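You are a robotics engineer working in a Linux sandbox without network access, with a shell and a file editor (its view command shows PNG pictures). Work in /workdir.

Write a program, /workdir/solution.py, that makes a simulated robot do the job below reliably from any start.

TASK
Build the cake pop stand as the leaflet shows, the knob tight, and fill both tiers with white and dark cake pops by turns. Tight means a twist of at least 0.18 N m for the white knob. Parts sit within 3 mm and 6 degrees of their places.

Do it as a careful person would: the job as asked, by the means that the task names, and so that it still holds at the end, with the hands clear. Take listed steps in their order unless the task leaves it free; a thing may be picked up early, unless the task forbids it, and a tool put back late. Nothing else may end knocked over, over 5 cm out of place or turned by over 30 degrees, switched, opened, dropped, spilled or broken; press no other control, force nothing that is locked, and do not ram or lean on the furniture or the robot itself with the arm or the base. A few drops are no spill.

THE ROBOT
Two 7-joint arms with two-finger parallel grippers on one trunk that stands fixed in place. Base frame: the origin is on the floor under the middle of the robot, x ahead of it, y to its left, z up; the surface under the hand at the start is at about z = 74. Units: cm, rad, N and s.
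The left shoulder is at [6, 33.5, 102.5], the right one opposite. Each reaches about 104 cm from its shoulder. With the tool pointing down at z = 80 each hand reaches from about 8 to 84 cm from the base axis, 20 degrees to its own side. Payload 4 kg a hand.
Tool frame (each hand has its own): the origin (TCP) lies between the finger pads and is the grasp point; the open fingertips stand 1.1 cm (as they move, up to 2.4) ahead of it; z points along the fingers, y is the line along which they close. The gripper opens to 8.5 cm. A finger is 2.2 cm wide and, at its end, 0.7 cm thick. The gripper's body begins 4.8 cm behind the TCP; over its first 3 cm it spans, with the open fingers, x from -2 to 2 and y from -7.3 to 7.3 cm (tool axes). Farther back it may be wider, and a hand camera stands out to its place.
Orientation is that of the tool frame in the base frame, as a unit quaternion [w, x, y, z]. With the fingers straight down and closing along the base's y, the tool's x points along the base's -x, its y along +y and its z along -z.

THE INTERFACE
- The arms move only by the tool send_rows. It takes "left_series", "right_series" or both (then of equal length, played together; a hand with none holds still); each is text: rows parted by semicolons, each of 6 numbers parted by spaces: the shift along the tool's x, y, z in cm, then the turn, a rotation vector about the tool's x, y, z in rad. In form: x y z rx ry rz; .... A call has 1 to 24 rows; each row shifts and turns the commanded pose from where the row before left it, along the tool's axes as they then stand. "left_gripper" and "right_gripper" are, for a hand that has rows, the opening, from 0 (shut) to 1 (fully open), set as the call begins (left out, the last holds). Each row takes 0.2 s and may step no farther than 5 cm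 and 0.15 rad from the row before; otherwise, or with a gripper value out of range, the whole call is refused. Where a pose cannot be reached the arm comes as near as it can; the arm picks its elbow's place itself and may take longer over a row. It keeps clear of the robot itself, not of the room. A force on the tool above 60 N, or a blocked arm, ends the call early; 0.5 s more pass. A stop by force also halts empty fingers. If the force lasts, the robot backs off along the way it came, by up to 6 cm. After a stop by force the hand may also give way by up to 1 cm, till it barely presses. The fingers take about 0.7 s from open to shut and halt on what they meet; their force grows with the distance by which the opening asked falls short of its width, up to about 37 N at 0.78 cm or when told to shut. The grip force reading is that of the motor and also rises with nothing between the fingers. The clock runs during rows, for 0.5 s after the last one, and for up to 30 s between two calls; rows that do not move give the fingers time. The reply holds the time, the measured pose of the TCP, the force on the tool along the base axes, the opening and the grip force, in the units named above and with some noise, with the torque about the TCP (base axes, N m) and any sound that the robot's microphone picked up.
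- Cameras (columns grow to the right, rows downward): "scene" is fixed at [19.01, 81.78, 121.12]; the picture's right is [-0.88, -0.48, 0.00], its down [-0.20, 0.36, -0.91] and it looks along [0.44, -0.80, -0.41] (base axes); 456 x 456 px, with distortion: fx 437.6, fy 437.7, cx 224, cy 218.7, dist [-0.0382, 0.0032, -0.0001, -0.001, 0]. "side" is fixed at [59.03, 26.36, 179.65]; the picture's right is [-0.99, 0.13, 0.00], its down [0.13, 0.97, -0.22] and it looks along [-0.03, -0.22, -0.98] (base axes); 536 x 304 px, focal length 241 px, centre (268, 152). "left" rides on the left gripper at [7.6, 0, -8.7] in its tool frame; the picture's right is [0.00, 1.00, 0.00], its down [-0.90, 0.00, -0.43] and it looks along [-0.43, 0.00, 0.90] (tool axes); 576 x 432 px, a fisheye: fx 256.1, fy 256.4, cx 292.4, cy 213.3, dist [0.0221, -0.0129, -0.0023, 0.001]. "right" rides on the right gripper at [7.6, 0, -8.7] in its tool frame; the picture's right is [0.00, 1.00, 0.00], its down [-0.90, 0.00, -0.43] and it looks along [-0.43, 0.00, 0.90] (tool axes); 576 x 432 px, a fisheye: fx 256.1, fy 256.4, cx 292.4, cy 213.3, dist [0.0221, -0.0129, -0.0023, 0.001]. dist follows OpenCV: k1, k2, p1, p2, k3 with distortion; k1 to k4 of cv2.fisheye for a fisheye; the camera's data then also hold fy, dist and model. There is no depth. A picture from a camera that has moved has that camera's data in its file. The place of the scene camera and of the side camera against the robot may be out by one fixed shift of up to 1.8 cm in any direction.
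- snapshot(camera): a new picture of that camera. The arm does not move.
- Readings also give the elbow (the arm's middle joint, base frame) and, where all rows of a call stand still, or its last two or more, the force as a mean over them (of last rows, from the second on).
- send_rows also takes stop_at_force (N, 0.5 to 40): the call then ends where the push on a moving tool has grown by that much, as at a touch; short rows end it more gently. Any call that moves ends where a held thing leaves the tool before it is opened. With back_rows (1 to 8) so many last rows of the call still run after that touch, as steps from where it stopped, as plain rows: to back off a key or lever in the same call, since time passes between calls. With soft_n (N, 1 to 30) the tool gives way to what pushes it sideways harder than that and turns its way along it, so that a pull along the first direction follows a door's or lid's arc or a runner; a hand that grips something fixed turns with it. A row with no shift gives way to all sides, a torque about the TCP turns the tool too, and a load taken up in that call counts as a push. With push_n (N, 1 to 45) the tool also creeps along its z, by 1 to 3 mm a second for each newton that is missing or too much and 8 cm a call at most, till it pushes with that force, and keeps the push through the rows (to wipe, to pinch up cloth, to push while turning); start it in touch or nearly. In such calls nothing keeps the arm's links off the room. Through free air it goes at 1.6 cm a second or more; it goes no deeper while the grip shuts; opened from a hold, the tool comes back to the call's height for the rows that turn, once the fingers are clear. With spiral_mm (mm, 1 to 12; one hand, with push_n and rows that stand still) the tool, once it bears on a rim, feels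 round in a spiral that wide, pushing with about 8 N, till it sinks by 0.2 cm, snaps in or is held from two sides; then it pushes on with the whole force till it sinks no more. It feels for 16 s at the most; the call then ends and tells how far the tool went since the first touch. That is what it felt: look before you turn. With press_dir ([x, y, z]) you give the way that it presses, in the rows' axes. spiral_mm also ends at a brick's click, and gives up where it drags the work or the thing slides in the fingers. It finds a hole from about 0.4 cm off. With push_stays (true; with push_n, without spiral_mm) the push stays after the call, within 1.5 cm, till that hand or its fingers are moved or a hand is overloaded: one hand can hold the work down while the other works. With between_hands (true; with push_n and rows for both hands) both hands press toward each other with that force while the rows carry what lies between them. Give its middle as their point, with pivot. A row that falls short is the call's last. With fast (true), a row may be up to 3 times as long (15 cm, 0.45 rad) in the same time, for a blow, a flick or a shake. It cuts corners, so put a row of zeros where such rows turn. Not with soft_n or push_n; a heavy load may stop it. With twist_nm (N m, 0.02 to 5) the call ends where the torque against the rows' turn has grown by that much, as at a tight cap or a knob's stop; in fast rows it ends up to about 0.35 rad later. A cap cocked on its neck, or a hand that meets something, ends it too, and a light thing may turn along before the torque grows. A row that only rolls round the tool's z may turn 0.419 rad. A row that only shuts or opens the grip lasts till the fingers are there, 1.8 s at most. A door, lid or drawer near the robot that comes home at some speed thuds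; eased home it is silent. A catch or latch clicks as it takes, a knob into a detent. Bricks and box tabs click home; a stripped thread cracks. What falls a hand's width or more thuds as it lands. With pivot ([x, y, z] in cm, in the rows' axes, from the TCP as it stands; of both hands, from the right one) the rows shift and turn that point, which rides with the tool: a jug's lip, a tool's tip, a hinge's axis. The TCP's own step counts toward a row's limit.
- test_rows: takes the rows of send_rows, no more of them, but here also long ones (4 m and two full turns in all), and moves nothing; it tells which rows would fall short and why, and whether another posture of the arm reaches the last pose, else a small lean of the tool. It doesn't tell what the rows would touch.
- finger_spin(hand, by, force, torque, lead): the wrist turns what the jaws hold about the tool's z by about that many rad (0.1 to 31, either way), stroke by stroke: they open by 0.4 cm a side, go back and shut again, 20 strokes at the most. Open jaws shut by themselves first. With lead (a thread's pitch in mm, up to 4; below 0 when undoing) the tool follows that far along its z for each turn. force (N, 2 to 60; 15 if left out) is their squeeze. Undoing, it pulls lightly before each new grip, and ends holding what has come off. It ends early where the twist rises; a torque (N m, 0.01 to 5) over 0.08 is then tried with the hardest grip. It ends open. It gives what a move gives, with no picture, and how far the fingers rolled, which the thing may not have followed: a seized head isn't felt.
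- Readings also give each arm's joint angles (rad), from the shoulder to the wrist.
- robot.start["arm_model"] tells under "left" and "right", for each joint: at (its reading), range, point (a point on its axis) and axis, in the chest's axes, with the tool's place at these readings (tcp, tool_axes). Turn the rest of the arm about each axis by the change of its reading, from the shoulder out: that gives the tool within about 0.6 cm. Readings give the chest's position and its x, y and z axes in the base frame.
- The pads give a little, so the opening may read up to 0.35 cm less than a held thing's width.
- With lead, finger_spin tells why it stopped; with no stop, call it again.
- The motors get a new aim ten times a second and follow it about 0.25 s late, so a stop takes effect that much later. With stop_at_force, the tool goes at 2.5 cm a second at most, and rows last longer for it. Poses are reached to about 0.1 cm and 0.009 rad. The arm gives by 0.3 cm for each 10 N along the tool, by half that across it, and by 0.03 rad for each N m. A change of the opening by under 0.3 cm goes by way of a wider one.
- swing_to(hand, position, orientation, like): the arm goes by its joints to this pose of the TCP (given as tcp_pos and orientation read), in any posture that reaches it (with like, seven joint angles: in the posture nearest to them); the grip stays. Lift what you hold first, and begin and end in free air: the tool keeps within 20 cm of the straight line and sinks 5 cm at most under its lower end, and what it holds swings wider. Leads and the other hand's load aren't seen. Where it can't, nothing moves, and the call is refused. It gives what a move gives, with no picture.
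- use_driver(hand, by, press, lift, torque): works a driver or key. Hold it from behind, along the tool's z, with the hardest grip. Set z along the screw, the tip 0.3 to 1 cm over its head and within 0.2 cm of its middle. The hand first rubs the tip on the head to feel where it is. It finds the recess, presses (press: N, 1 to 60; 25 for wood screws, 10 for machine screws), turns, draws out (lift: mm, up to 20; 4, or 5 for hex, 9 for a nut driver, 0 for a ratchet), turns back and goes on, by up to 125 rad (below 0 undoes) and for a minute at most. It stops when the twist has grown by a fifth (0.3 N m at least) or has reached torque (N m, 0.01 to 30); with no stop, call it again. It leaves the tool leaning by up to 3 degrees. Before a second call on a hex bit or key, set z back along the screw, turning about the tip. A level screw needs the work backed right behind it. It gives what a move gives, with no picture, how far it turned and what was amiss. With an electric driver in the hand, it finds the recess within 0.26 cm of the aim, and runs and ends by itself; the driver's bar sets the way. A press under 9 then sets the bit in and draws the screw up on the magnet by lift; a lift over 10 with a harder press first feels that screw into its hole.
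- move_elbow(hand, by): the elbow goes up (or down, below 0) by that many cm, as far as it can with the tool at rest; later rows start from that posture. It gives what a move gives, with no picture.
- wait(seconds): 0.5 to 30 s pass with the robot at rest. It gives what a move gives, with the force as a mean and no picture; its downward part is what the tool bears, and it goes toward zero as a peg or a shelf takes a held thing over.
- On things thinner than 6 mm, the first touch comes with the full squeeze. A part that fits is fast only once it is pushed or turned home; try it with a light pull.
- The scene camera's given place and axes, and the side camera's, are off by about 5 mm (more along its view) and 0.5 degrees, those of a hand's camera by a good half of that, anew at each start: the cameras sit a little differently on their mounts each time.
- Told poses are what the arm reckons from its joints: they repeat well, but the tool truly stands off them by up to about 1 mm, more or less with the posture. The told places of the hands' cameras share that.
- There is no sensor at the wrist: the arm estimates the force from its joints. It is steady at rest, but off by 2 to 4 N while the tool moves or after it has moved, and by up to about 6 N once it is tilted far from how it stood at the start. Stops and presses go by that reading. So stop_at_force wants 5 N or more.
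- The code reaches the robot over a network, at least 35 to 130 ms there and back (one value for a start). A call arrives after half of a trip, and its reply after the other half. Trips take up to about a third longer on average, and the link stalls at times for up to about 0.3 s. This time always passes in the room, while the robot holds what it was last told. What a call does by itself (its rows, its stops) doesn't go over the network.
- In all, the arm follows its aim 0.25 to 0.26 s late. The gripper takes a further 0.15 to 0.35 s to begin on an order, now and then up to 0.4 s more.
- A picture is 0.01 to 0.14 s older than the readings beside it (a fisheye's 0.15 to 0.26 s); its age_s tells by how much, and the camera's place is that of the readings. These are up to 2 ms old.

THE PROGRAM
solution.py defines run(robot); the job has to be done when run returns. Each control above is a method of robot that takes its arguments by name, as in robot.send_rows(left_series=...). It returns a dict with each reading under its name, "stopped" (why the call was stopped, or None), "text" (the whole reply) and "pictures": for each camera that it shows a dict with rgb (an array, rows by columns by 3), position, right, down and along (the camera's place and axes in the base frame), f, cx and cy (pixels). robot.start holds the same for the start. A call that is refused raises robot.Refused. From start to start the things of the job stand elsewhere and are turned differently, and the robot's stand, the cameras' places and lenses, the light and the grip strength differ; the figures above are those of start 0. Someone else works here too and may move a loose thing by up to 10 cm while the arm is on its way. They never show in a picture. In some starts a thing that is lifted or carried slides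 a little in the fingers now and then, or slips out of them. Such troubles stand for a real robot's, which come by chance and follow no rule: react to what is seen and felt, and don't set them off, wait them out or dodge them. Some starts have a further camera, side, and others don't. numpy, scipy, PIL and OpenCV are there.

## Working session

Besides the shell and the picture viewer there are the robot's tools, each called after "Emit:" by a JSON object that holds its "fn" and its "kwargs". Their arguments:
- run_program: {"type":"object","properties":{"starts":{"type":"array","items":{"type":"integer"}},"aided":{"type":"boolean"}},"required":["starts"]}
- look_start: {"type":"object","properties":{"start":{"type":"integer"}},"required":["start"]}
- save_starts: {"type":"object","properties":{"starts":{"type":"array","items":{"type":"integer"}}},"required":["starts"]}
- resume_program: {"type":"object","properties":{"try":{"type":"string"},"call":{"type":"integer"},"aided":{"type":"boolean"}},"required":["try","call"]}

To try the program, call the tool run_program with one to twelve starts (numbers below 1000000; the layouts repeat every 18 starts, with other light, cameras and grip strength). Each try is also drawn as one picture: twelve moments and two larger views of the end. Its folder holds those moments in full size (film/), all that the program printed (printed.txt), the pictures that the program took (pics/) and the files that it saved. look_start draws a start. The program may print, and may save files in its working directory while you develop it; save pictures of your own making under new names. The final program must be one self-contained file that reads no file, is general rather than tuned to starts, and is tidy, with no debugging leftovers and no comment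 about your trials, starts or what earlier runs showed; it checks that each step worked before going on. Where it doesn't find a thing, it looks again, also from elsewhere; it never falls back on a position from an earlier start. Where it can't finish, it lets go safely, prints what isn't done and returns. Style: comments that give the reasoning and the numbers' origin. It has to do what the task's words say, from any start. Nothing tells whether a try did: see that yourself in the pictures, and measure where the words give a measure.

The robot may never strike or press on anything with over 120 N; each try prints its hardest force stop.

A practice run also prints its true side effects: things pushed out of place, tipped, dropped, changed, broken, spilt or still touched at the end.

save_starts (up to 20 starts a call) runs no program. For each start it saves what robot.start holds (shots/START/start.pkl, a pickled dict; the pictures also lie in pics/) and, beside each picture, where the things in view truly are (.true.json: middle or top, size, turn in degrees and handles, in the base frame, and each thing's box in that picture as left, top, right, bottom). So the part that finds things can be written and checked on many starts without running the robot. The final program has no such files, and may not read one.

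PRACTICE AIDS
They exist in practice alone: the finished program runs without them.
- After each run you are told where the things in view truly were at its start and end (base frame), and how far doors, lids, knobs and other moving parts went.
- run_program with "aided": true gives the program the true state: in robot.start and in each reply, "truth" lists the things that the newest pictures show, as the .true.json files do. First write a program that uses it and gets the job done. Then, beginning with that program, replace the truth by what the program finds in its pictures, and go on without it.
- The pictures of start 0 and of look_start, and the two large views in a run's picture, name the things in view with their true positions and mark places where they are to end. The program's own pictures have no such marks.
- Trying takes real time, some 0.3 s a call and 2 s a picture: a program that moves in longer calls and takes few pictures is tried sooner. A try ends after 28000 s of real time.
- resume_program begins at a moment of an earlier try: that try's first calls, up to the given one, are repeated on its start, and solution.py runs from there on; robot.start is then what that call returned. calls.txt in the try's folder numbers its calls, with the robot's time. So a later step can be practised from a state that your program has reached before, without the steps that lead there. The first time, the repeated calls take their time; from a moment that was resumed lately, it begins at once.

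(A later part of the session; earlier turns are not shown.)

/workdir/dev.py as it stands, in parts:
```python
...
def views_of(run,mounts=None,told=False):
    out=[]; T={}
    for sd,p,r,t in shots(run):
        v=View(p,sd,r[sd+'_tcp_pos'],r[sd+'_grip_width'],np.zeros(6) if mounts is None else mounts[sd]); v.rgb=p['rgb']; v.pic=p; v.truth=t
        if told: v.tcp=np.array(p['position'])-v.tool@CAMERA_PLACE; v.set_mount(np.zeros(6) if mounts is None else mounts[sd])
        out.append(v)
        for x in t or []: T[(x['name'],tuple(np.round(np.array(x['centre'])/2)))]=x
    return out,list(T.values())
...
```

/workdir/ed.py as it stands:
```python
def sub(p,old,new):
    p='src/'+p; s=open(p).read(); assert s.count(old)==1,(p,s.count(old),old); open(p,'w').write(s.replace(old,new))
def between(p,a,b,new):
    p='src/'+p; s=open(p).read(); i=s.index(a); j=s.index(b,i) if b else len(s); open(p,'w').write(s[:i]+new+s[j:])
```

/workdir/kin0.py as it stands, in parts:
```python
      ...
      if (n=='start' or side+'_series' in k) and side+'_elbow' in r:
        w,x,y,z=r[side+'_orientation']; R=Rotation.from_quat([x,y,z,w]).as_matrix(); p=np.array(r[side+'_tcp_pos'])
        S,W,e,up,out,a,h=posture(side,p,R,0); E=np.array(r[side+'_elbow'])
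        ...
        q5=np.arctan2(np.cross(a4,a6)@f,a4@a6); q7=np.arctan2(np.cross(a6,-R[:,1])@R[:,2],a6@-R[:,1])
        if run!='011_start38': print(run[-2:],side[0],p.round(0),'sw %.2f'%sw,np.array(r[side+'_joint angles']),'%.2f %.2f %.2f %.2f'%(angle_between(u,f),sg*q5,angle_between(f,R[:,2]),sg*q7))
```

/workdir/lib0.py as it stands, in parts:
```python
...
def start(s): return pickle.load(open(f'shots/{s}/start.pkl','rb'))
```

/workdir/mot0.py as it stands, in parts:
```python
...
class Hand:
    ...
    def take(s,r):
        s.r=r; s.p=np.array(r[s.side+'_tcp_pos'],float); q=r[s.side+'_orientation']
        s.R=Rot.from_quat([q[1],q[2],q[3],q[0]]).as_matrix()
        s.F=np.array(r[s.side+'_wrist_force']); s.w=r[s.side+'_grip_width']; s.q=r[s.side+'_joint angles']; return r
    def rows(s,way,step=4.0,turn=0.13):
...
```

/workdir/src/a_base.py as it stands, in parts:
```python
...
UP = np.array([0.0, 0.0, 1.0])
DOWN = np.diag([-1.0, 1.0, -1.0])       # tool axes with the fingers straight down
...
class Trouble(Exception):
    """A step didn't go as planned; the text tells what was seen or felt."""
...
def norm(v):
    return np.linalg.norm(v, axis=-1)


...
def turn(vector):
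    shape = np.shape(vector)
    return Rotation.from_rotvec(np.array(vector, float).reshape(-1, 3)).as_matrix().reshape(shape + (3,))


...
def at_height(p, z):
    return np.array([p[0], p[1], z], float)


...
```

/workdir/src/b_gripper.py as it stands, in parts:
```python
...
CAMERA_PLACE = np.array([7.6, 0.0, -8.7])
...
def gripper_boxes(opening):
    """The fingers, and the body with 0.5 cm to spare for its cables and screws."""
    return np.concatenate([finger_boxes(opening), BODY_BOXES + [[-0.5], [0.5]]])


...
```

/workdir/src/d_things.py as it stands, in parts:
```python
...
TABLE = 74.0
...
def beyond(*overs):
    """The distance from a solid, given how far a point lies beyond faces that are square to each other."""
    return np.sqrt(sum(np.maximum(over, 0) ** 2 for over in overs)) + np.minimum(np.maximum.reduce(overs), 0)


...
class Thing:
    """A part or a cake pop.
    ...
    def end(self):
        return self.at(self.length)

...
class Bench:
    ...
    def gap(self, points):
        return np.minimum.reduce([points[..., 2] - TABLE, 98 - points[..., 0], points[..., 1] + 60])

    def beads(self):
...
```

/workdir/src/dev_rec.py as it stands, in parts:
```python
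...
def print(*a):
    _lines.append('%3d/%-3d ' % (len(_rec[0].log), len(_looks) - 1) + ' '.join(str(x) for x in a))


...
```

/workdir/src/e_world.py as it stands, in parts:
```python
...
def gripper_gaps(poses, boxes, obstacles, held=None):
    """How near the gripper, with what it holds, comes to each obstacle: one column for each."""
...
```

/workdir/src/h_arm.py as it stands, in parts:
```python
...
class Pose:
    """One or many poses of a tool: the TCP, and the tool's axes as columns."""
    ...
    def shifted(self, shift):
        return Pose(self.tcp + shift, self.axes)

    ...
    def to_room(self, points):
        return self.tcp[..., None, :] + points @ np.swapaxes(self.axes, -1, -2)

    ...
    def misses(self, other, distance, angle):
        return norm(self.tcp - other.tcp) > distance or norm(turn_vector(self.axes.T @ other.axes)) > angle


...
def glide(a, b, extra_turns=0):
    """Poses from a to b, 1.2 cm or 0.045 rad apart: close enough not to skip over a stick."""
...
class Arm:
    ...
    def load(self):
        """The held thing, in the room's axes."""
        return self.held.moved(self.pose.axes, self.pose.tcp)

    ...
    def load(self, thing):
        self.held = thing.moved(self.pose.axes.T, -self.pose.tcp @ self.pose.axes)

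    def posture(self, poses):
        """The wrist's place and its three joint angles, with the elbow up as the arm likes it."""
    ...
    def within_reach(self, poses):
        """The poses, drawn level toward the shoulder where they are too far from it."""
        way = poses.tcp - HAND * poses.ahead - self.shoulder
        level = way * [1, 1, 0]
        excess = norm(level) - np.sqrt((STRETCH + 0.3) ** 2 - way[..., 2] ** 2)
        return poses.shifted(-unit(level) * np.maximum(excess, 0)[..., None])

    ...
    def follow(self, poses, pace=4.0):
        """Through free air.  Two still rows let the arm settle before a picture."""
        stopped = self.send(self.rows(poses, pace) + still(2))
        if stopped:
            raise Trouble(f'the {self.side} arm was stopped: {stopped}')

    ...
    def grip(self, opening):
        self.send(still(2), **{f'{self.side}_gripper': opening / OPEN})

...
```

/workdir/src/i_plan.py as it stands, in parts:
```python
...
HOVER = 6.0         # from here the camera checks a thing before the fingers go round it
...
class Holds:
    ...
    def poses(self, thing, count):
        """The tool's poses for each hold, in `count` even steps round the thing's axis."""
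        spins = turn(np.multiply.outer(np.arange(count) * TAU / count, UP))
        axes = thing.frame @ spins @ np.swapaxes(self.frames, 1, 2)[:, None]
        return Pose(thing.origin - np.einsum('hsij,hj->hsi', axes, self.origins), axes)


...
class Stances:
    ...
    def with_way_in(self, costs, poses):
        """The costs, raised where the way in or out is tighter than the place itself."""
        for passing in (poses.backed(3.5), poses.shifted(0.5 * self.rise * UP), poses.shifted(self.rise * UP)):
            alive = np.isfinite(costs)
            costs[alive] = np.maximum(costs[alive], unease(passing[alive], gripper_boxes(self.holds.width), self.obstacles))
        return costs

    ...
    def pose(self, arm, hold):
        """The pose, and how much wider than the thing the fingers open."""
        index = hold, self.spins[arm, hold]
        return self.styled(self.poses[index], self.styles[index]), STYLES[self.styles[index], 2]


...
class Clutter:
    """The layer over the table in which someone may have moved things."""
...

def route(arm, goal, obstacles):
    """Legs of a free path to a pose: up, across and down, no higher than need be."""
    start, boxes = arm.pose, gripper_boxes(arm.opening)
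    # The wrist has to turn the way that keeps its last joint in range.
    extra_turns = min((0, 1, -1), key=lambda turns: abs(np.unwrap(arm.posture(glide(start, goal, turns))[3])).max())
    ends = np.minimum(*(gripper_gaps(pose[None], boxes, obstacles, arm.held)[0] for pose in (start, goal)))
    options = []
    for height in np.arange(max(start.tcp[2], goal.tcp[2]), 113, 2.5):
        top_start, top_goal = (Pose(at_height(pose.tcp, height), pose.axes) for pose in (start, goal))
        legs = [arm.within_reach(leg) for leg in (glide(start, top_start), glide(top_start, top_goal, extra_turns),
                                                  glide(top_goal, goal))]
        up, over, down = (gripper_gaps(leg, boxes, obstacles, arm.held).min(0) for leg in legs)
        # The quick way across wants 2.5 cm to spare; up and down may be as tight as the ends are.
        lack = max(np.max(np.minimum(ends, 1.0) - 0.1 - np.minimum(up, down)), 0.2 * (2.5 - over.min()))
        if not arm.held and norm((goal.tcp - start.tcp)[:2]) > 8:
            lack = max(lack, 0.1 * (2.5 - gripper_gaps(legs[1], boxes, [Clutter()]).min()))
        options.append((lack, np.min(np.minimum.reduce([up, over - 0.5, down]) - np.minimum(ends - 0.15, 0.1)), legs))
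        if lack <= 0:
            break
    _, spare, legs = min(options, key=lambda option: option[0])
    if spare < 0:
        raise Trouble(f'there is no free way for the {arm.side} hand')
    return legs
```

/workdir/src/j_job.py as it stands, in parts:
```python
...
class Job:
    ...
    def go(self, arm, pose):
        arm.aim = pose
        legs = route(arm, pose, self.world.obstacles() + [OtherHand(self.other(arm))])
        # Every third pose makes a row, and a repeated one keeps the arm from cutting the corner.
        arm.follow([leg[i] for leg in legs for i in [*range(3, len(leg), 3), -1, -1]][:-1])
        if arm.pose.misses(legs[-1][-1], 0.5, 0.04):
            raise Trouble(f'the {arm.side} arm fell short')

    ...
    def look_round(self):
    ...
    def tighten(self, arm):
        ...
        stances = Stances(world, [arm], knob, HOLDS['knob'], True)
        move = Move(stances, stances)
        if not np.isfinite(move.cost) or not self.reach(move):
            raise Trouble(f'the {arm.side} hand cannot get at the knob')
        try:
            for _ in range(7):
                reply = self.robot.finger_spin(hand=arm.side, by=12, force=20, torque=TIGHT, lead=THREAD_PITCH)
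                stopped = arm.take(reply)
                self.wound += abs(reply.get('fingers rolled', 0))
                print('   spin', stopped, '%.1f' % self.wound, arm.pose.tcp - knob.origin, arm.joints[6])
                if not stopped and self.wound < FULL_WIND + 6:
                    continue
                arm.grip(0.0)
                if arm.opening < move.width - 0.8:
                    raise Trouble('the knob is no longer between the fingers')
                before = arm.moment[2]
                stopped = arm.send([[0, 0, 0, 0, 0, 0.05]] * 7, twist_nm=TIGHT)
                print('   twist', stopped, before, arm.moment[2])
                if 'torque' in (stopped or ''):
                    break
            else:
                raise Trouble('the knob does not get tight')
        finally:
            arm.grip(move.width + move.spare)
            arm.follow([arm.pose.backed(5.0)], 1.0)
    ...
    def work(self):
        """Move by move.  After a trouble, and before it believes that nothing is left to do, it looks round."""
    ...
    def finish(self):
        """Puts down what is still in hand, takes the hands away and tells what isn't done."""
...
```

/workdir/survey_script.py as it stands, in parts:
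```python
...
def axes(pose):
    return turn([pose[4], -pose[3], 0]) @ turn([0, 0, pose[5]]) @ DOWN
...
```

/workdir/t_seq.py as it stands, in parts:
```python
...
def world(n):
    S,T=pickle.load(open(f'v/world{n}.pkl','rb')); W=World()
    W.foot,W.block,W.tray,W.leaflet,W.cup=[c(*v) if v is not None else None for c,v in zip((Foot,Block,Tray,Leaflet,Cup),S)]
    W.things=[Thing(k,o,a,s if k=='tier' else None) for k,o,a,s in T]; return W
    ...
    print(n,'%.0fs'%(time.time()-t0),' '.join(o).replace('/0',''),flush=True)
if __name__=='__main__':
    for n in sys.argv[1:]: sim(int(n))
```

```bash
                        arm.shunned.append(arm.aim)
                if troubles > MOST_TROUBLES:
                    break

    def finish(self):
        """Puts down what is still in hand, takes the hands away and tells what isn't done."""
        arm, world = self.holder(), self.world
        try:
            if arm:
                self.put(arm, self.goal_for(arm, True))
        except (Trouble, self.robot.Refused) as trouble:
            print(f'Trouble: {trouble}.')
        for arm in self.arms:
            self.go_home(arm)
        undone = [f'the {NAMES[kind]}' for kind in PARTS if kind not in world.built]
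        if world.foot:
            undone += [f'a {NAMES[hole.colour]} in the {hole.owner}' for hole in world.holes()
                       if hole.colour and not world.filled(hole)]
        print('Not done: ' + ', '.join(undone) + '.' if undone else 'The stand is built and filled.')


def run(robot):
    job = Job(robot)
    job.work()
    job.finish()
E
python3 - <<'E'
from ed import *
sub('e_world.py',"    def hole_of(self, thing):",'''    def filled(self, hole):
        """Whether a hole has the pop in it that the leaflet wants there."""
        return any(hole.holds(thing) and thing.kind == hole.colour for thing in self.things)

    def hole_of(self, thing):''')
sub('e_world.py',"    def on_rod(self, thing):",'''    def next_part(self):
        return next((kind for kind in PARTS if kind not in self.built), None)

    def on_rod(self, thing):''')
sub('dev_rec.py',"            self.t = r.get('t', self.t)\n","            self.t = r.get('t', self.t)\n            import time; self.log[-1][2]['wall'] = time.time()\n")
E
./build.sh src/dev_rec.py
cat > t_all.py <<'E'
from t_pops import *
def survey_world(V):
    W=World(); W.foot,W.block,tier,W.leaflet=find_wood(V); W.tray=find_tray(V); W.cup=find_cup(V); W.things=[tier]
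    for k in ('column','collar','knob'): W.things+=filter(None,[find_part(k,V,W)])
    W.things+=find_pops(V,W); return W
for run in SURVEYS[int(sys.argv[1])::2]:
    V,T=survey_views(run); W=survey_world(V); o=run[-2:]+' %.0f'%(np.degrees(W.foot.yaw)-named(T,'round')[0]['yaw'])
    for t in W.things:
        if not t.is_pop: o+=' | %s %s'%(t.kind,(t.at(t.length/2)-named(T,t.kind)[0]['centre'])[:2])
    print(o,'rod' if find_on_rod('column',V,W) else ''); report(run,[t for t in W.things if t.is_pop],T)
    pickle.dump([[s and s.values for s in (W.foot,W.block,W.tray,W.leaflet,W.cup)],[(t.kind,t.origin,t.axis,t.spoke) for t in W.things]],open('v/world%d.pkl'%(int(run[9:])%18),'wb'))
E
export OMP_NUM_THREADS=1; (python3 t_all.py 0 > v/a0.txt 2>&1 & python3 t_all.py 1 > v/a1.txt 2>&1; wait); cat v/a0.txt v/a1.txt | sed 's/on rod column \[.*\]/rod/; s/min \[1.\] missed \[\]//' | cut -c1-170
```

```text
Traceback (most recent call last):
  File "/workdir/t_all.py", line 7, in <module>
    V,T=survey_views(run); W=survey_world(V); o=run[-2:]+' %.0f'%(np.degrees(W.foot.yaw)-named(T,'round')[0]['yaw'])
                             ~~~~~~~~~~~~^^^
  File "/workdir/t_all.py", line 3, in survey_world
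    W=World(); W.foot,W.block,tier,W.leaflet=find_wood(V); W.tray=find_tray(V); W.cup=find_cup(V); W.things=[tier]
                                             ~~~~~~~~~^^^
  File "/workdir/src/g_find.py", line 86, in find_wood
    yaw = wrap(hole_pattern_yaw(near, centre, FOOT_HOLE_RING, 6) - np.pi / 2, TAU / 6)
               ~~~~~~~~~~~~~~~~^^^^^^^^^^^^^^^^^^^^^^^^^^^^^^^^^
  File "/workdir/src/g_find.py", line 68, in hole_pattern_yaw
    balls = fuse(views, mouths + (STICK_LENGTH - HOLE_DEPTH) * UP, ball)
  File "/workdir/src/g_find.py", line 20, in fuse
    value = score(view, points)
  File "/workdir/src/g_find.py", line 65, in ball
    return ball_votes(view, points.reshape(-1, 3)).max(0).reshape(points.shape[:-1])
           ~~~~~~~~~~^^^^^^^^^^^^^^^^^^^^^^^^^^^^^
  File "/workdir/src/g_find.py", line 174, in ball_votes
    view.ball_maps = np.float16(ball_maps(view))
                                ~~~~~~~~~^^^^^^
  File "/workdir/src/g_find.py", line 154, in ball_maps
    light, warm, yellow = view.channels
    ^^^^^^^^^^^^^^^^^^^
ValueError: too many values to unpack (expected 3)
Traceback (most recent call last):
  File "/workdir/t_all.py", line 7, in <module>
    V,T=survey_views(run); W=survey_world(V); o=run[-2:]+' %.0f'%(np.degrees(W.foot.yaw)-named(T,'round')[0]['yaw'])
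                             ~~~~~~~~~~~~^^^
  File "/workdir/t_all.py", line 3, in survey_world
    W=World(); W.foot,W.block,tier,W.leaflet=find_wood(V); W.tray=find_tray(V); W.cup=find_cup(V); W.things=[tier]
                                             ~~~~~~~~~^^^
  File "/workdir/src/g_find.py", line 86, in find_wood
    yaw = wrap(hole_pattern_yaw(near, centre, FOOT_HOLE_RING, 6) - np.pi / 2, TAU / 6)
               ~~~~~~~~~~~~~~~~^^^^^^^^^^^^^^^^^^^^^^^^^^^^^^^^^
  File "/workdir/src/g_find.py", line 68, in hole_pattern_yaw
    balls = fuse(views, mouths + (STICK_LENGTH - HOLE_DEPTH) * UP, ball)
  File "/workdir/src/g_find.py", line 20, in fuse
    value = score(view, points)
  File "/workdir/src/g_find.py", line 65, in ball
    return ball_votes(view, points.reshape(-1, 3)).max(0).reshape(points.shape[:-1])
           ~~~~~~~~~~^^^^^^^^^^^^^^^^^^^^^^^^^^^^^
  File "/workdir/src/g_find.py", line 174, in ball_votes
    view.ball_maps = np.float16(ball_maps(view))
                                ~~~~~~~~~^^^^^^
  File "/workdir/src/g_find.py", line 154, in ball_maps
    light, warm, yellow = view.channels
    ^^^^^^^^^^^^^^^^^^^
ValueError: too many values to unpack (expected 3)
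```

```bash
cd /workdir && sed -i 's/    light, warm, yellow = view.channels/    light, warm, yellow, _ = view.channels/' src/g_find.py; export OMP_NUM_THREADS=1; (python3 t_all.py 0 > v/a0.txt 2>&1 & python3 t_all.py 1 > v/a1.txt 2>&1; wait); cat v/a0.txt v/a1.txt | sed 's/on rod column \[.*\]/rod/; s/min \[1.\] missed \[\]//; s/_start//' | cut -c1-170 | paste - - - | cut -c1-220
```

```text
   rod 336 0.22	t0 90 | tier [-0.14  0.06] | column [-0.16  0.04] | collar [-0.16 -0.07] | knob [-0.32  0.01] 	0100 ok 10 mean [-0.06  0.08  0.05  0.47] 
   rod 337 0.21	38 90 | tier [-0.05 -0.01] | column [-0.06  0.01] | collar [0.   0.04] | knob [-0.29 -0.05] 	    dark [ 84.3  -16.53  75.55] [-0.7   0.71 -0.05] err [0.13 0.08 0.37] 5 []
01138 ok 9 mean [ 0.08  0.07  0.02 -0.17] 	   rod 315 0.30	58 90 | tier [ 0.04 -0.  ] | column [ 0.   -0.05] | collar [0.12 0.02] | knob [-0.03 -0.06] 
    white [42.62 -0.01 75.55] [ 0.99  0.16 -0.05] err [0.31 0.13 0.36] 5 []	01258 ok 9 mean [0.14 0.16 0.05 0.65] 	   rod 295 0.25
60 91 | tier [-0.03  0.01] | column [-0.05  0.03] | collar [-0.02  0.01] | knob [-0.15  0.06] 	01260 ok 10 mean [-0.02  0.    0.05  0.38] 	   rod 289 0.24
44 90 | tier [-0.08  0.09] | column [-0.09  0.07] | collar [-0.08  0.09] | knob [-0.3   0.01] 	01144 ok 10 mean [-0.01  0.07  0.04  0.31] 	   rod 330 0.38
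46 90 | tier [-0.03  0.12] | column [-0.01 -0.  ] | collar [-0.01  0.04] | knob [-0.05 -0.03] 	01246 ok 10 mean [0.01 0.02 0.05 0.3 ] 	   rod 328 0.31
48 90 | tier [0.04 0.06] | column [0.06 0.13] | collar [0.08 0.16] | knob [0.   0.04] 	01248 ok 10 mean [-0.04 -0.05  0.04  0.3 ] 	   rod 296 0.27
50 90 | tier [0.11 0.02] | column [0.11 0.04] | collar [0.16 0.02] | knob [0.1  0.02] 	01250 ok 10 mean [0.13 0.07 0.03 0.25] 	   rod 317 0.30
52 90 | tier [-0.03 -0.05] | column [ 0.03 -0.06] | collar [-0.03 -0.06] | knob [-0.15 -0.01] 	    dark [69.37 -3.34 75.55] [ 0.52 -0.85 -0.06] err [ 0.13 -0.    0.33] 5 []	01252 ok 9 mean [-0.03  0.06  0.06  0.7 ] 
   rod 338 0.28	37 90 | tier [0.01 0.06] | column [-0.02 -0.01] | collar [-0.08  0.09] | knob [-0.22 -0.01] 	01137 ok 10 mean [-0.01  0.02  0.07  0.66] 
   rod 315 0.16	39 90 | tier [0.1  0.01] | column [0.08 0.  ] | collar [0.15 0.04] | knob [0.08 0.03] 	01239 ok 10 mean [-0.14  0.04  0.05  0.35] 
   rod 335 0.24	41 90 | tier [-0.07 -0.02] | column [ 0.02 -0.03] | collar [0.06 0.05] | knob [-0.11 -0.08] 	    white [ 56.64 -12.17  79.15] [-0.96  0.07 -0.29] err [-0.24  0.11  0.32] 3 []
01141 ok 9 mean [-0.09  0.14  0.05  0.04] 	   rod 308 0.21	43 90 | tier [0.01 0.08] | column [ 0.   -0.01] | collar [0.05 0.01] | knob [-0.17 -0.04] 
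    dark [83.72  2.86 75.55] [-0.75 -0.66 -0.06] err [-0.04  0.06  0.31] 4 []	01143 ok 9 mean [ 0.07  0.08  0.03 -0.2 ] 	   rod 334 0.15
45 90 | tier [0.07 0.  ] | column [-0.03 -0.01] | collar [0.07 0.01] | knob [-0.03 -0.01] 	01145 ok 10 mean [-0.07  0.1   0.06  0.6 ] 	   rod 318 0.22
47 90 | tier [-0.22  0.06] | column [-0.19  0.07] | collar [-0.16  0.02] | knob [-0.39 -0.08] 	01247 ok 10 mean [0.01 0.02 0.03 0.18] 	   rod 288 0.20
49 90 | tier [-0.21  0.15] | column [-0.1  -0.12] | collar [-0.12  0.06] | knob [-0.42  0.02] 	01249 ok 10 mean [-0.06  0.04  0.06  0.63] 	   rod 335 0.34
51 90 | tier [-0.    0.05] | column [0.01 0.03] | collar [-0.01  0.01] | knob [-0.02 -0.  ] 	    dark [ 71.29 -10.49  75.55] [ 0.28 -0.96 -0.06] err [ 0.09 -0.07  0.3 ] 4 []	01251 ok 9 mean [0.04 0.04 0.04 0.13] 
   rod 292 0.25	53 90 | tier [0.12 0.05] | column [0.13 0.02] | collar [0.14 0.08] | knob [ 0.02 -0.01] 	    dark [71.84  6.23 75.55] [ 0.83 -0.55 -0.06] err [0.22 0.04 0.31] 5 []
01253 ok 9 mean [0.1  0.03 0.03 0.19] 		
```

```bash
cd /workdir && cat > t_mock.py <<'E'
"""Job logic with perfect sight and a kinematic robot."""
from dev import *
import dev, builtins, traceback
G=dev.__dict__
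class Mock:
    class Refused(Exception): pass
    def __init__(s):
        s.p={'left':Pose([42,17,108.],DOWN),'right':Pose([49,-22,105.],DOWN)}; s.o={'left':8.5,'right':8.5}; s.t=0; s.job=None; s.start=s.reply(); s.worst=0
    def reply(s,**k):
        r=dict(stopped=None,text='',t=s.t)
        for h,p in s.p.items():
            r.update({h+'_tcp_pos':p.tcp.copy(),h+'_orientation':np.roll(Rotation.from_matrix(p.axes).as_quat(),1),h+'_grip_width':s.o[h],h+'_joint angles':[0]*7,h+'_wrist_force':[0,0,0],h+'_moment':[0,0,0]})
        r.update(k); return r
    def swing_to(s,hand,position,orientation,like):
        s.p[hand]=Pose(position,Rotation.from_quat(np.roll(orientation,-1)).as_matrix()); s.t+=7; return s.reply()
    def finger_spin(s,hand,by,**k):
        s.t+=50; return s.reply(**{'fingers rolled':12,'stopped':'tight' if s.job.wound>25 else None})
    def send_rows(s,**k):
        for h in s.p:
            if h+'_series' not in k: continue
            rows=np.array([[float(x) for x in r.split()] for r in k[h+'_series'].split(';')]); assert len(rows)<=24 and norm(rows[:,:3]).max()<=5 and norm(rows[:,3:]).max()<=.15
            s.t+=.7+.2*len(rows); arm=s.job.arms[h=='right']
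            for r in rows:
                p=s.p[h]; pv=np.array(k.get('pivot',[0,0,0.])); R=turn(r[3:]); s.p[h]=Pose(p.tcp+p.axes@(r[:3]+pv-R@pv),p.axes@R)
                w,ro,be,tw=arm.posture(s.p[h]); 
                if norm(w-arm.shoulder)>72 or abs(tw)>2.95 or be>2.0 or abs(ro)>2.5: s.bad.add('%s st%.0f r%.1f b%.1f t%.1f'%(h[0],norm(w-arm.shoulder),ro,be,tw))
            if h+'_gripper' in k:
                g=k[h+'_gripper']; assert 0<=g<=1; s.o[h]=g*8.5 if g else s.width.get(h,0)
        return s.reply(stopped='torque' if 'twist_nm' in k else None)
class V:
    def __init__(s,arm): s.position=arm.pose.to_room(CAMERA_PLACE[None])[0]
def load_world(n,W):
    sl,th=pickle.load(open('v/world%d.pkl'%n,'rb'))
    W.foot,W.block,W.tray,W.leaflet,W.cup=[None if v is None else c(*v) for c,v in zip((Foot,Block,Tray,Leaflet,Cup),sl)]; W.things=[Thing(*t) for t in th]
def survey(s):
    s.look_round()
    if not s.world.foot: load_world(s.n,s.world); s.prepare(s.world)
    s.surveyed=True
_reach,_feel=Job.reach,Arm.feel
def reach(s,m): s.robot.width={m.arm.side:m.width}; return _reach(s,m)
def sink(s,arm,floor,slack): arm.follow([arm.pose.shifted((floor-arm.load.end[2])*UP)],.4); return 0
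Job.survey,Job.reach,Job.sink,Job.calibrate=survey,reach,sink,lambda *a:0
Arm.look=lambda s:V(s); Arm.feel=lambda s,p,f,pace=.4:_feel(s,p,f,pace) or f==6 or (pace==.15)
G.update(resight=lambda t,v,w:Thing(t.kind,t.origin,t.axis,t.spoke),sight_held=lambda a,v:a.load,sight_stick=lambda p,v:p,sight_slab=lambda s,v,w:s,sight_hole=lambda h,v:h.mouth,hide_thing=lambda *a:0)
def mock(n,prepare=lambda w:0,verbose=False):
    out=[]; G['print']=lambda *a:out.append(' '.join(map(str,a)))
    r=Mock(); r.bad=set(); r.width={}; j=r.job=Job(r); j.n=n; j.prepare=prepare; t0=time.time()
    try: j.work(); j.finish()
    except Exception: out.append(traceback.format_exc())
    mv=[o for o in out if ' -> ' in o]
    print(n,'moves',len(mv),'t %.0f cpu %.0f'%(r.t,time.time()-t0),[o for o in out if o[0]!=' ' and ' -> ' not in o],sorted(r.bad)[::max(1,len(r.bad)//3)],flush=True)
    if verbose: print('\n'.join(o for o in out if o[0]!=' '))
if __name__=='__main__':
    for n in sys.argv[1:]:
        if n!='v': mock(int(n),verbose='v' in sys.argv)
E
export OMP_NUM_THREADS=1; python3 t_mock.py 0 v
```

```text
0 moves 17 t 1133 cpu 40 ['Trouble: there is no free way for the right hand.', 'Trouble: there is no free way for the right hand.', 'Trouble: there is no free way for the right hand.', 'Trouble: there is no free way for the right hand.', 'Trouble: there is no free way for the right hand.', 'The stand is built and filled.'] []
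column [56.2 23.  78.4] -> [58.5  5.1 80.8] left pitch 30 yaw 0 style 0 cost 1.1
tier [62.3 34.3 78.7] -> [58.5  5.1 85.2] left pitch 0 yaw 0 style 1 cost 1.0
collar [65.4 45.7 75.2] -> [58.5  5.1 86.4] left pitch 0 yaw 0 style 1 cost 2.3
knob [68.1 23.  77.4] -> [58.5  5.1 89.4] left pitch 0 yaw 0 style 0 cost 0.8
dark [ 62.2 -30.   84. ] -> [61.2  7.8 90.7] right pitch -15 yaw -0 style 0 cost 0.2
white [ 55.1 -19.6  84. ] -> [61.2  2.3 90.7] left pitch -15 yaw -0 style 0 cost 0.2
white [ 81.9 -22.   75.5] -> [55.7  7.9 90.7] right pitch 30 yaw 0 style 1 cost 3.2
dark [62.3 -9.  84. ] -> [55.7  2.4 90.7] right pitch 0 yaw 0 style 0 cost 0.1
white [ 62.3 -15.8  84. ] -> [65.2  8.8 84.2] left pitch 15 yaw -20 style 0 cost 0.8
dark [ 69.2 -12.3  84. ] -> [65.1  1.1 84.2] right pitch 15 yaw 20 style 0 cost 0.8
dark [ 69.2 -19.3  84. ] -> [58.6 12.8 84.2] left pitch 42 yaw 0 style 0 cost 1.2
white [ 62.3 -23.1  84. ] -> [58.4 -2.6 84.2] right pitch 15 yaw 0 style 0 cost 0.2
white [ 44.6 -16.4  75.6] -> [51.8  9.  84.2] right pitch 30 yaw 0 style 1 cost 3.5
dark [ 49.7 -28.1  75.6] -> [51.7  1.3 84.2] right pitch 42 yaw 0 style 2 cost 7.0
Trouble: there is no free way for the right hand.
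dark [ 49.7 -28.1  75.6] -> [51.7  1.3 84.2] right pitch 42 yaw 0 style 2 cost 8.7
Trouble: there is no free way for the right hand.
dark [ 49.7 -28.1  75.6] -> [51.7  1.3 84.2] right pitch 66 yaw 20 style 2 cost 9.1
Trouble: there is no free way for the right hand.
Trouble: there is no free way for the right hand.
Trouble: there is no free way for the right hand.
dark [ 54.3 -40.   75.6] -> [51.7  1.3 84.2] right pitch 42 yaw 0 style 1 cost 4.2
The stand is built and filled.
```

```bash
cd /workdir && cat > t_dbg.py <<'E'
from t_mock import *
_route=route
def dbg(arm,goal,obs):
    try: return _route(arm,goal,obs)
    except Trouble:
        boxes=gripper_boxes(arm.opening); start=arm.pose
        print('FAIL',arm.side,start.tcp,goal.tcp,goal.ahead,arm.opening,bool(arm.held))
        ends=np.minimum(*(gripper_gaps(p[None],boxes,obs,arm.held)[0] for p in (start,goal)))
        h=105; a,b=(Pose(at_height(p.tcp,h),p.axes) for p in (start,goal))
        for nm,leg in (('up',glide(start,a)),('over',glide(a,b)),('down',glide(b,goal))):
            g=gripper_gaps(arm.within_reach(leg),boxes,obs,arm.held).min(0)
            for o,x,e in zip(obs,g,ends):
                if x<0.6: print('  ',nm,type(o).__name__,getattr(o,'kind',''),getattr(o,'origin',''),'%.2f end %.2f'%(x,e))
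        raise
G['route']=dbg
for n in sys.argv[1:]: mock(int(n))
E
export OMP_NUM_THREADS=1; python3 t_dbg.py 0 | cut -c1-200
```

```text
FAIL right [49.32 10.47 88.82] [ 48.37 -32.75  81.26] [ 0.18  0.64 -0.75] 3.9000000000000004 False
   over Bench   -0.98 end -0.98
   down Bench   -0.98 end -0.98
FAIL right [ 42. -38. 104.] [ 48.37 -32.75  81.26] [ 0.18  0.64 -0.75] 3.9000000000000004 False
   over Bench   -0.98 end -0.98
   down Bench   -0.98 end -0.98
FAIL right [ 49.74 -28.51  79.53] [51.6  -0.11 88.56] [ 0.11  0.92 -0.38] 3.1 True
   down Thing dark [55.66  2.36 90.65] -0.08 end 0.35
FAIL right [ 42. -38. 104.] [51.6  -0.11 88.56] [ 0.11  0.92 -0.38] 3.1 True
   down Thing dark [55.66  2.36 90.65] -0.08 end 0.35
FAIL right [ 49.   -12.   100.06] [51.6  -0.11 88.56] [ 0.11  0.92 -0.38] 3.1 True
   down Thing dark [55.66  2.36 90.65] -0.08 end 0.35
0 moves 17 t 1133 cpu 41 ['Trouble: there is no free way for the right hand.', 'Trouble: there is no free way for the right hand.', 'Trouble: there is no free way for the right hand.', 'Trouble: there
```

```bash
cd /workdir && python3 - <<'E'
from ed import *
between('i_plan.py',"def route(arm, goal, obstacles):",None,'''def route(arm, goal, obstacles):
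    """Legs of a free path to a pose: up, across and down, no higher than need be."""
    boxes = gripper_boxes(arm.opening)

    def gaps(*legs):
        return np.min([gripper_gaps(arm.within_reach(leg), boxes, obstacles, arm.held).min(0) for leg in legs], 0)

    # The way out and the way in may be as tight as the ends are, and want 1 cm to spare where they can have it.
    ends = gaps(arm.pose[None], goal[None])

    def lack(*legs):
        return max(np.max(np.minimum(ends, 1.0) - 0.1 - gaps(*legs)), 0)

    def from_under(pose):
        """A leaning hand may have to back out from under something before it can rise."""
        best, least = pose, lack(glide(pose, pose.shifted(14 * UP)))
        for backed in (pose.backed(distance) for distance in (2, 4, 7)):
            shortfall = lack(glide(pose, backed), glide(backed, backed.shifted(14 * UP))) if least else 0
            if shortfall < least - 0.05:
                best, least = backed, shortfall
        return best

    start, end = from_under(arm.pose), from_under(goal)
    # The wrist has to turn the way that keeps its last joint in range.
    extra_turns = min((0, 1, -1), key=lambda turns: abs(np.unwrap(arm.posture(glide(start, end, turns))[3])).max())
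    options = []
    for height in max(start.tcp[2], end.tcp[2]) + np.arange(0, 35, 2.5):
        top_start, top_end = (Pose(at_height(pose.tcp, height), pose.axes) for pose in (start, end))
        up, over, down = glide(start, top_start), glide(top_start, top_end, extra_turns), glide(top_end, end)
        # The quick way across wants 2.5 cm to spare.
        spare = gaps(over).min()
        if not arm.held and norm(top_end.tcp - top_start.tcp) > 8:
            spare = min(spare, max(gripper_gaps(over, boxes, [Clutter()]).min(), 2.0))
        options.append((max(lack(up, down), 0.2 * (2.5 - spare)), [glide(arm.pose, start), up, over, down, glide(end, goal)]))
        if options[-1][0] <= 0 or height > 110:
            break
    legs = min(options, key=lambda option: option[0])[1]
    if np.any(gaps(*legs) < np.minimum(ends - 0.15, 0.1)):
        raise Trouble(f'there is no free way for the {arm.side} hand')
    return [arm.within_reach(leg) for leg in legs if leg[0].misses(leg[-1], 0.02, 0.002) or len(leg) > 2]
''')
sub('j_job.py',"        if arm.pose.misses(legs[-1][-1], 0.5, 0.04):","        if legs and arm.pose.misses(legs[-1][-1], 0.5, 0.04):")
sub('d_things.py',"98 - points[..., 0], points[..., 1] + 60])","98 - points[..., 0],\n                                  beyond(points[..., 1] + 60, points[..., 2] - (TABLE + 25))])")
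sub('i_plan.py',"        for passing in (poses.backed(3.5), poses.shifted(0.5 * self.rise * UP), poses.shifted(self.rise * UP)):",
"        for passing in (poses.backed(3.0), poses.backed(HOVER), *(poses.shifted(s * self.rise * UP) for s in (0.5, 1))):")
E
export OMP_NUM_THREADS=1; (python3 t_dbg.py 0 2 4 6 8 10 12 14 16 > v/a0.txt 2>&1 & python3 t_dbg.py 1 3 5 7 9 11 13 15 17 > v/a1.txt 2>&1; wait); cat v/a0.txt v/a1.txt | sed "s/'The stand is built and filled.'/OK/" | cut -c1-250
```

```text
0 moves 14 t 806 cpu 29 [OK] ['r st40 r0.6 b0.4 t-3.0', 'r st41 r0.7 b0.4 t3.1']
2 moves 16 t 890 cpu 28 [OK] []
FAIL left [62.5  16.74 95.4 ] [ 46.63 -26.55  82.19] [ 0.47  0.09 -0.88] 4.1 False
   over OtherHand   -0.58 end 0.25
   down OtherHand   -1.46 end 0.25
FAIL left [ 42.  38. 104.] [ 48.03 -25.49  82.78] [ 0.28 -0.06 -0.96] 4.1 False
   down OtherHand   -0.16 end 3.91
FAIL left [ 42.  38. 104.] [ 45.41 -26.78  81.33] [ 0.64  0.12 -0.76] 4.9 False
   over OtherHand   -0.78 end 3.20
   down OtherHand   -1.70 end 3.20
FAIL left [ 42.  38. 104.] [ 48.03 -25.49  82.78] [ 0.28 -0.06 -0.96] 4.9 False
   down OtherHand   -0.69 end 3.91
FAIL left [ 42.  38. 104.] [ 48.   -26.29  82.78] [ 0.28  0.05 -0.96] 4.9 False
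   down OtherHand   -0.49 end 0.17
FAIL left [ 42.  38. 104.] [ 48.   -26.29  82.78] [ 0.28  0.05 -0.96] 4.9 False
   down OtherHand   -0.45 end 0.17
4 moves 21 t 1087 cpu 29 ['Trouble: there is no free way for the left hand.', 'Trouble: there is no free way for the left hand.', 'Trouble: there is no free way for the left hand.', 'Trouble: there is no free way for the left hand.', 'Trouble: there 
FAIL right [58.92 10.87 87.19] [ 48.69 -19.85  82.26] [-0.08 -0.46 -0.89] 4.1 False
   up OtherHand   -0.73 end 2.40
   over OtherHand   0.03 end 2.40
FAIL right [58.92 10.87 87.19] [ 42. -38. 100.] [ 0.  0. -1.] 4.1 False
   up OtherHand   -0.73 end 2.40
   over OtherHand   -0.08 end 2.40
FAIL right [58.92 10.87 87.19] [ 42. -38. 100.] [ 0.  0. -1.] 4.1 False
   up OtherHand   -0.73 end 2.40
   over OtherHand   -0.08 end 2.40
FAIL right [58.92 10.87 87.19] [ 42. -38. 100.] [ 0.  0. -1.] 4.1 False
   up OtherHand   -0.73 end 2.40
   over OtherHand   -0.08 end 2.40
FAIL right [58.92 10.87 87.19] [ 42. -38. 100.] [ 0.  0. -1.] 4.1 False
   up OtherHand   -0.73 end 2.40
   over OtherHand   -0.08 end 2.40
FAIL right [58.92 10.87 87.19] [ 42. -38. 100.] [ 0.  0. -1.] 4.1 False
   up OtherHand   -0.73 end 2.40
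   over OtherHand   -0.08 end 2.40
FAIL right [58.92 10.87 87.19] [ 42. -38. 100.] [ 0.  0. -1.] 4.1 False
   up OtherHand   -0.73 end 2.40
   over OtherHand   -0.08 end 2.40
FAIL right [58.92 10.87 87.19] [ 42. -38. 100.] [ 0.  0. -1.] 4.1 False
   up OtherHand   -0.73 end 2.40
   over OtherHand   -0.08 end 2.40
FAIL right [58.92 10.87 87.19] [ 42. -38. 100.] [ 0.  0. -1.] 4.1 False
   up OtherHand   -0.73 end 2.40
   over OtherHand   -0.08 end 2.40
FAIL right [58.92 10.87 87.19] [ 42. -38. 100.] [ 0.  0. -1.] 4.1 False
   up OtherHand   -0.73 end 2.40
   over OtherHand   -0.08 end 2.40
FAIL right [58.92 10.87 87.19] [ 42. -38. 100.] [ 0.  0. -1.] 4.1 False
   up OtherHand   -0.73 end 2.40
   over OtherHand   -0.08 end 2.40
FAIL right [58.92 10.87 87.19] [ 42. -38. 100.] [ 0.  0. -1.] 4.1 False
   up OtherHand   -0.73 end 2.40
   over OtherHand   -0.08 end 2.40
FAIL right [58.92 10.87 87.19] [ 42. -38. 100.] [ 0.  0. -1.] 4.1 False
   up OtherHand   -0.73 end 2.40
   over OtherHand   -0.08 end 2.40
FAIL right [58.92 10.87 87.19] [ 42. -38. 100.] [ 0.  0. -1.] 4.1 False
   up OtherHand   -0.73 end 2.40
   over OtherHand   -0.08 end 2.40
FAIL right [58.92 10.87 87.19] [ 42. -38. 100.] [ 0.  0. -1.] 4.1 False
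   up OtherHand   -0.73 end 2.40
   over OtherHand   -0.08 end 2.40
FAIL right [58.92 10.87 87.19] [ 42. -38. 104.] [ 0.  0. -1.] 4.1 False
   up OtherHand   -0.73 end 2.40
   over OtherHand   -0.08 end 2.40
6 moves 12 t 649 cpu 18 ['Trouble: there is no free way for the right hand.', 'Trouble: there is no free way for the right hand.', 'Trouble: there is no free way for the right hand.', 'Trouble: there is no free way for the right hand.', 'Trouble: the
8 moves 15 t 817 cpu 29 [OK] []
FAIL left [ 42.  38. 104.] [ 49.36 -28.    81.4 ] [ 0.64  0.   -0.77] 4.1 False
   over OtherHand   -1.66 end 3.35
   down OtherHand   -1.20 end 3.35
FAIL left [ 42.  38. 104.] [ 50.89 -27.03  82.31] [ 0.43 -0.13 -0.89] 4.9 False
   over OtherHand   -0.97 end 4.14
   down OtherHand   -0.97 end 4.14
FAIL left [ 42.  38. 104.] [ 49.36 -28.    81.4 ] [ 0.64  0.   -0.77] 4.9 False
   over OtherHand   -1.66 end 3.58
   down OtherHand   -1.32 end 3.58
10 moves 18 t 953 cpu 29 ['Trouble: there is no free way for the left hand.', 'Trouble: there is no free way for the left hand.', 'Trouble: there is no free way for the left hand.', OK] ['l st71 r0.2 b2.1 t0.4', 'l st72 r0.3 b2.0 t-0.8', 'l st72 r0.3
12 moves 15 t 813 cpu 21 [OK] []
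FAIL left [ 42.  38. 104.] [ 38.11 -29.24  82.76] [ 0.26 -0.13 -0.96] 4.1 False
   over OtherHand   -2.50 end 2.34
   down OtherHand   -2.50 end 2.34
FAIL left [ 39.69 -30.03  79.53] [55.01 14.93 88.59] [-0.24 -0.88 -0.41] 3.1 True
   up OtherHand   -1.41 end 3.86
   over OtherHand   -0.90 end 3.86
FAIL left [ 39.69 -30.03  79.53] [ 42.    38.   103.28] [ 0.  0. -1.] 3.1 True
   up OtherHand   -1.41 end 3.86
   over OtherHand   -0.96 end 3.86
FAIL left [ 39.69 -30.03  79.53] [ 42.    38.   103.28] [ 0.  0. -1.] 3.1 True
   up OtherHand   -1.41 end 3.86
   over OtherHand   -0.96 end 3.86
FAIL left [ 39.69 -30.03  79.53] [ 42.    38.   103.28] [ 0.  0. -1.] 3.1 True
   up OtherHand   -1.41 end 3.86
   over OtherHand   -0.96 end 3.86
FAIL left [ 39.69 -30.03  79.53] [ 42.    38.   103.28] [ 0.  0. -1.] 3.1 True
   up OtherHand   -1.41 end 3.86
   over OtherHand   -0.96 end 3.86
FAIL left [ 39.69 -30.03  79.53] [ 42.    38.   103.28] [ 0.  0. -1.] 3.1 True
   up OtherHand   -1.41 end 3.86
   over OtherHand   -0.96 end 3.86
FAIL left [ 39.69 -30.03  79.53] [ 42.    38.   103.28] [ 0.  0. -1.] 3.1 True
   up OtherHand   -1.41 end 3.86
   over OtherHand   -0.96 end 3.86
FAIL left [ 39.69 -30.03  79.53] [ 42.    38.   103.28] [ 0.  0. -1.] 3.1 True
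   up OtherHand   -1.41 end 3.86
   over OtherHand   -0.96 end 3.86
FAIL left [ 39.69 -30.03  79.53] [ 42.    38.   103.28] [ 0.  0. -1.] 3.1 True
   up OtherHand   -1.41 end 3.86
   over OtherHand   -0.96 end 3.86
FAIL left [ 39.69 -30.03  79.53] [ 42.    38.   103.28] [ 0.  0. -1.] 3.1 True
   up OtherHand   -1.41 end 3.86
   over OtherHand   -0.96 end 3.86
FAIL left [ 39.69 -30.03  79.53] [ 42.    38.   103.28] [ 0.  0. -1.] 3.1 True
   up OtherHand   -1.41 end 3.86
   over OtherHand   -0.96 end 3.86
FAIL left [ 39.69 -30.03  79.53] [ 42.    38.   103.28] [ 0.  0. -1.] 3.1 True
   up OtherHand   -1.41 end 3.86
   over OtherHand   -0.96 end 3.86
FAIL left [ 39.69 -30.03  79.53] [ 42.    38.   103.28] [ 0.  0. -1.] 3.1 True
   up OtherHand   -1.41 end 3.86
   over OtherHand   -0.96 end 3.86
FAIL left [ 39.69 -30.03  79.53] [ 42.    38.   103.28] [ 0.  0. -1.] 3.1 True
   up OtherHand   -1.41 end 3.86
   over OtherHand   -0.96 end 3.86
14 moves 12 t 671 cpu 18 ['Trouble: there is no free way for the left hand.', 'Trouble: there is no free way for the left hand.', 'Trouble: there is no free way for the left hand.', 'Trouble: there is no free way for the left hand.', 'Trouble: there 
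16 moves 17 t 909 cpu 55 [OK] ['l st68 r-0.1 b2.0 t-0.2', 'l st68 r0.8 b2.0 t1.1', 'l st69 r-0.1 b2.1 t-0.2', 'l st70 r0.9 b2.1 t1.3', 'l st71 r-0.1 b2.2 t-0.2']
1 moves 16 t 870 cpu 31 [OK] ['l st70 r0.3 b2.0 t0.6']
3 moves 15 t 809 cpu 37 [OK] ['l st71 r-0.3 b2.1 t-0.6']
5 moves 15 t 862 cpu 35 [OK] ['l st68 r-0.1 b2.0 t-0.2', 'l st70 r-0.1 b2.1 t-0.2']
7 moves 15 t 811 cpu 23 [OK] ['l st69 r0.3 b2.0 t0.6']
9 moves 16 t 874 cpu 41 [OK] []
11 moves 15 t 849 cpu 23 [OK] ['l st71 r-0.4 b2.0 t-1.0', 'r st72 r0.3 b2.0 t-2.0', 'r st72 r0.3 b2.0 t-2.1', 'r st72 r0.3 b2.0 t-2.2', 'r st72 r0.3 b2.0 t-2.3']
13 moves 16 t 854 cpu 31 [OK] []
FAIL right [ 49. -12.  97.] [44.79 28.53 83.08] [ 0.5   0.   -0.87] 4.8 False
   over OtherHand   -0.84 end 2.49
   down OtherHand   -1.53 end 2.49
FAIL right [ 42. -38. 104.] [44.79 28.53 83.08] [ 0.5   0.   -0.87] 4.8 False
   over OtherHand   -0.84 end 1.04
   down OtherHand   -1.53 end 1.04
FAIL right [ 53.14 -40.76  79.3 ] [54.37  9.76 89.01] [ 0.47 -0.47 -0.74] 3.1 True
   over OtherHand   -0.08 end 0.41
   down OtherHand   -0.19 end 0.41
15 moves 16 t 925 cpu 21 ['Trouble: there is no free way for the right hand.', 'Trouble: there is no free way for the right hand.', 'Trouble: there is no free way for the right hand.', OK] ['l st68 r-0.0 b2.1 t-0.1']
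FAIL right [ 81.48 -20.9   79.63] [53.7  20.81 88.65] [ 0.69 -0.2  -0.7 ] 3.1 True
   over OtherHand   -0.51 end 2.88
   down OtherHand   -1.04 end 2.88
17 moves 15 t 865 cpu 24 ['Trouble: there is no free way for the right hand.', OK] ['l st72 r0.3 b2.0 t-1.7', 'l st72 r0.6 b2.0 t-0.5', 'l st72 r0.8 b2.0 t-0.0', 'l st72 r1.0 b2.0 t0.8']
```

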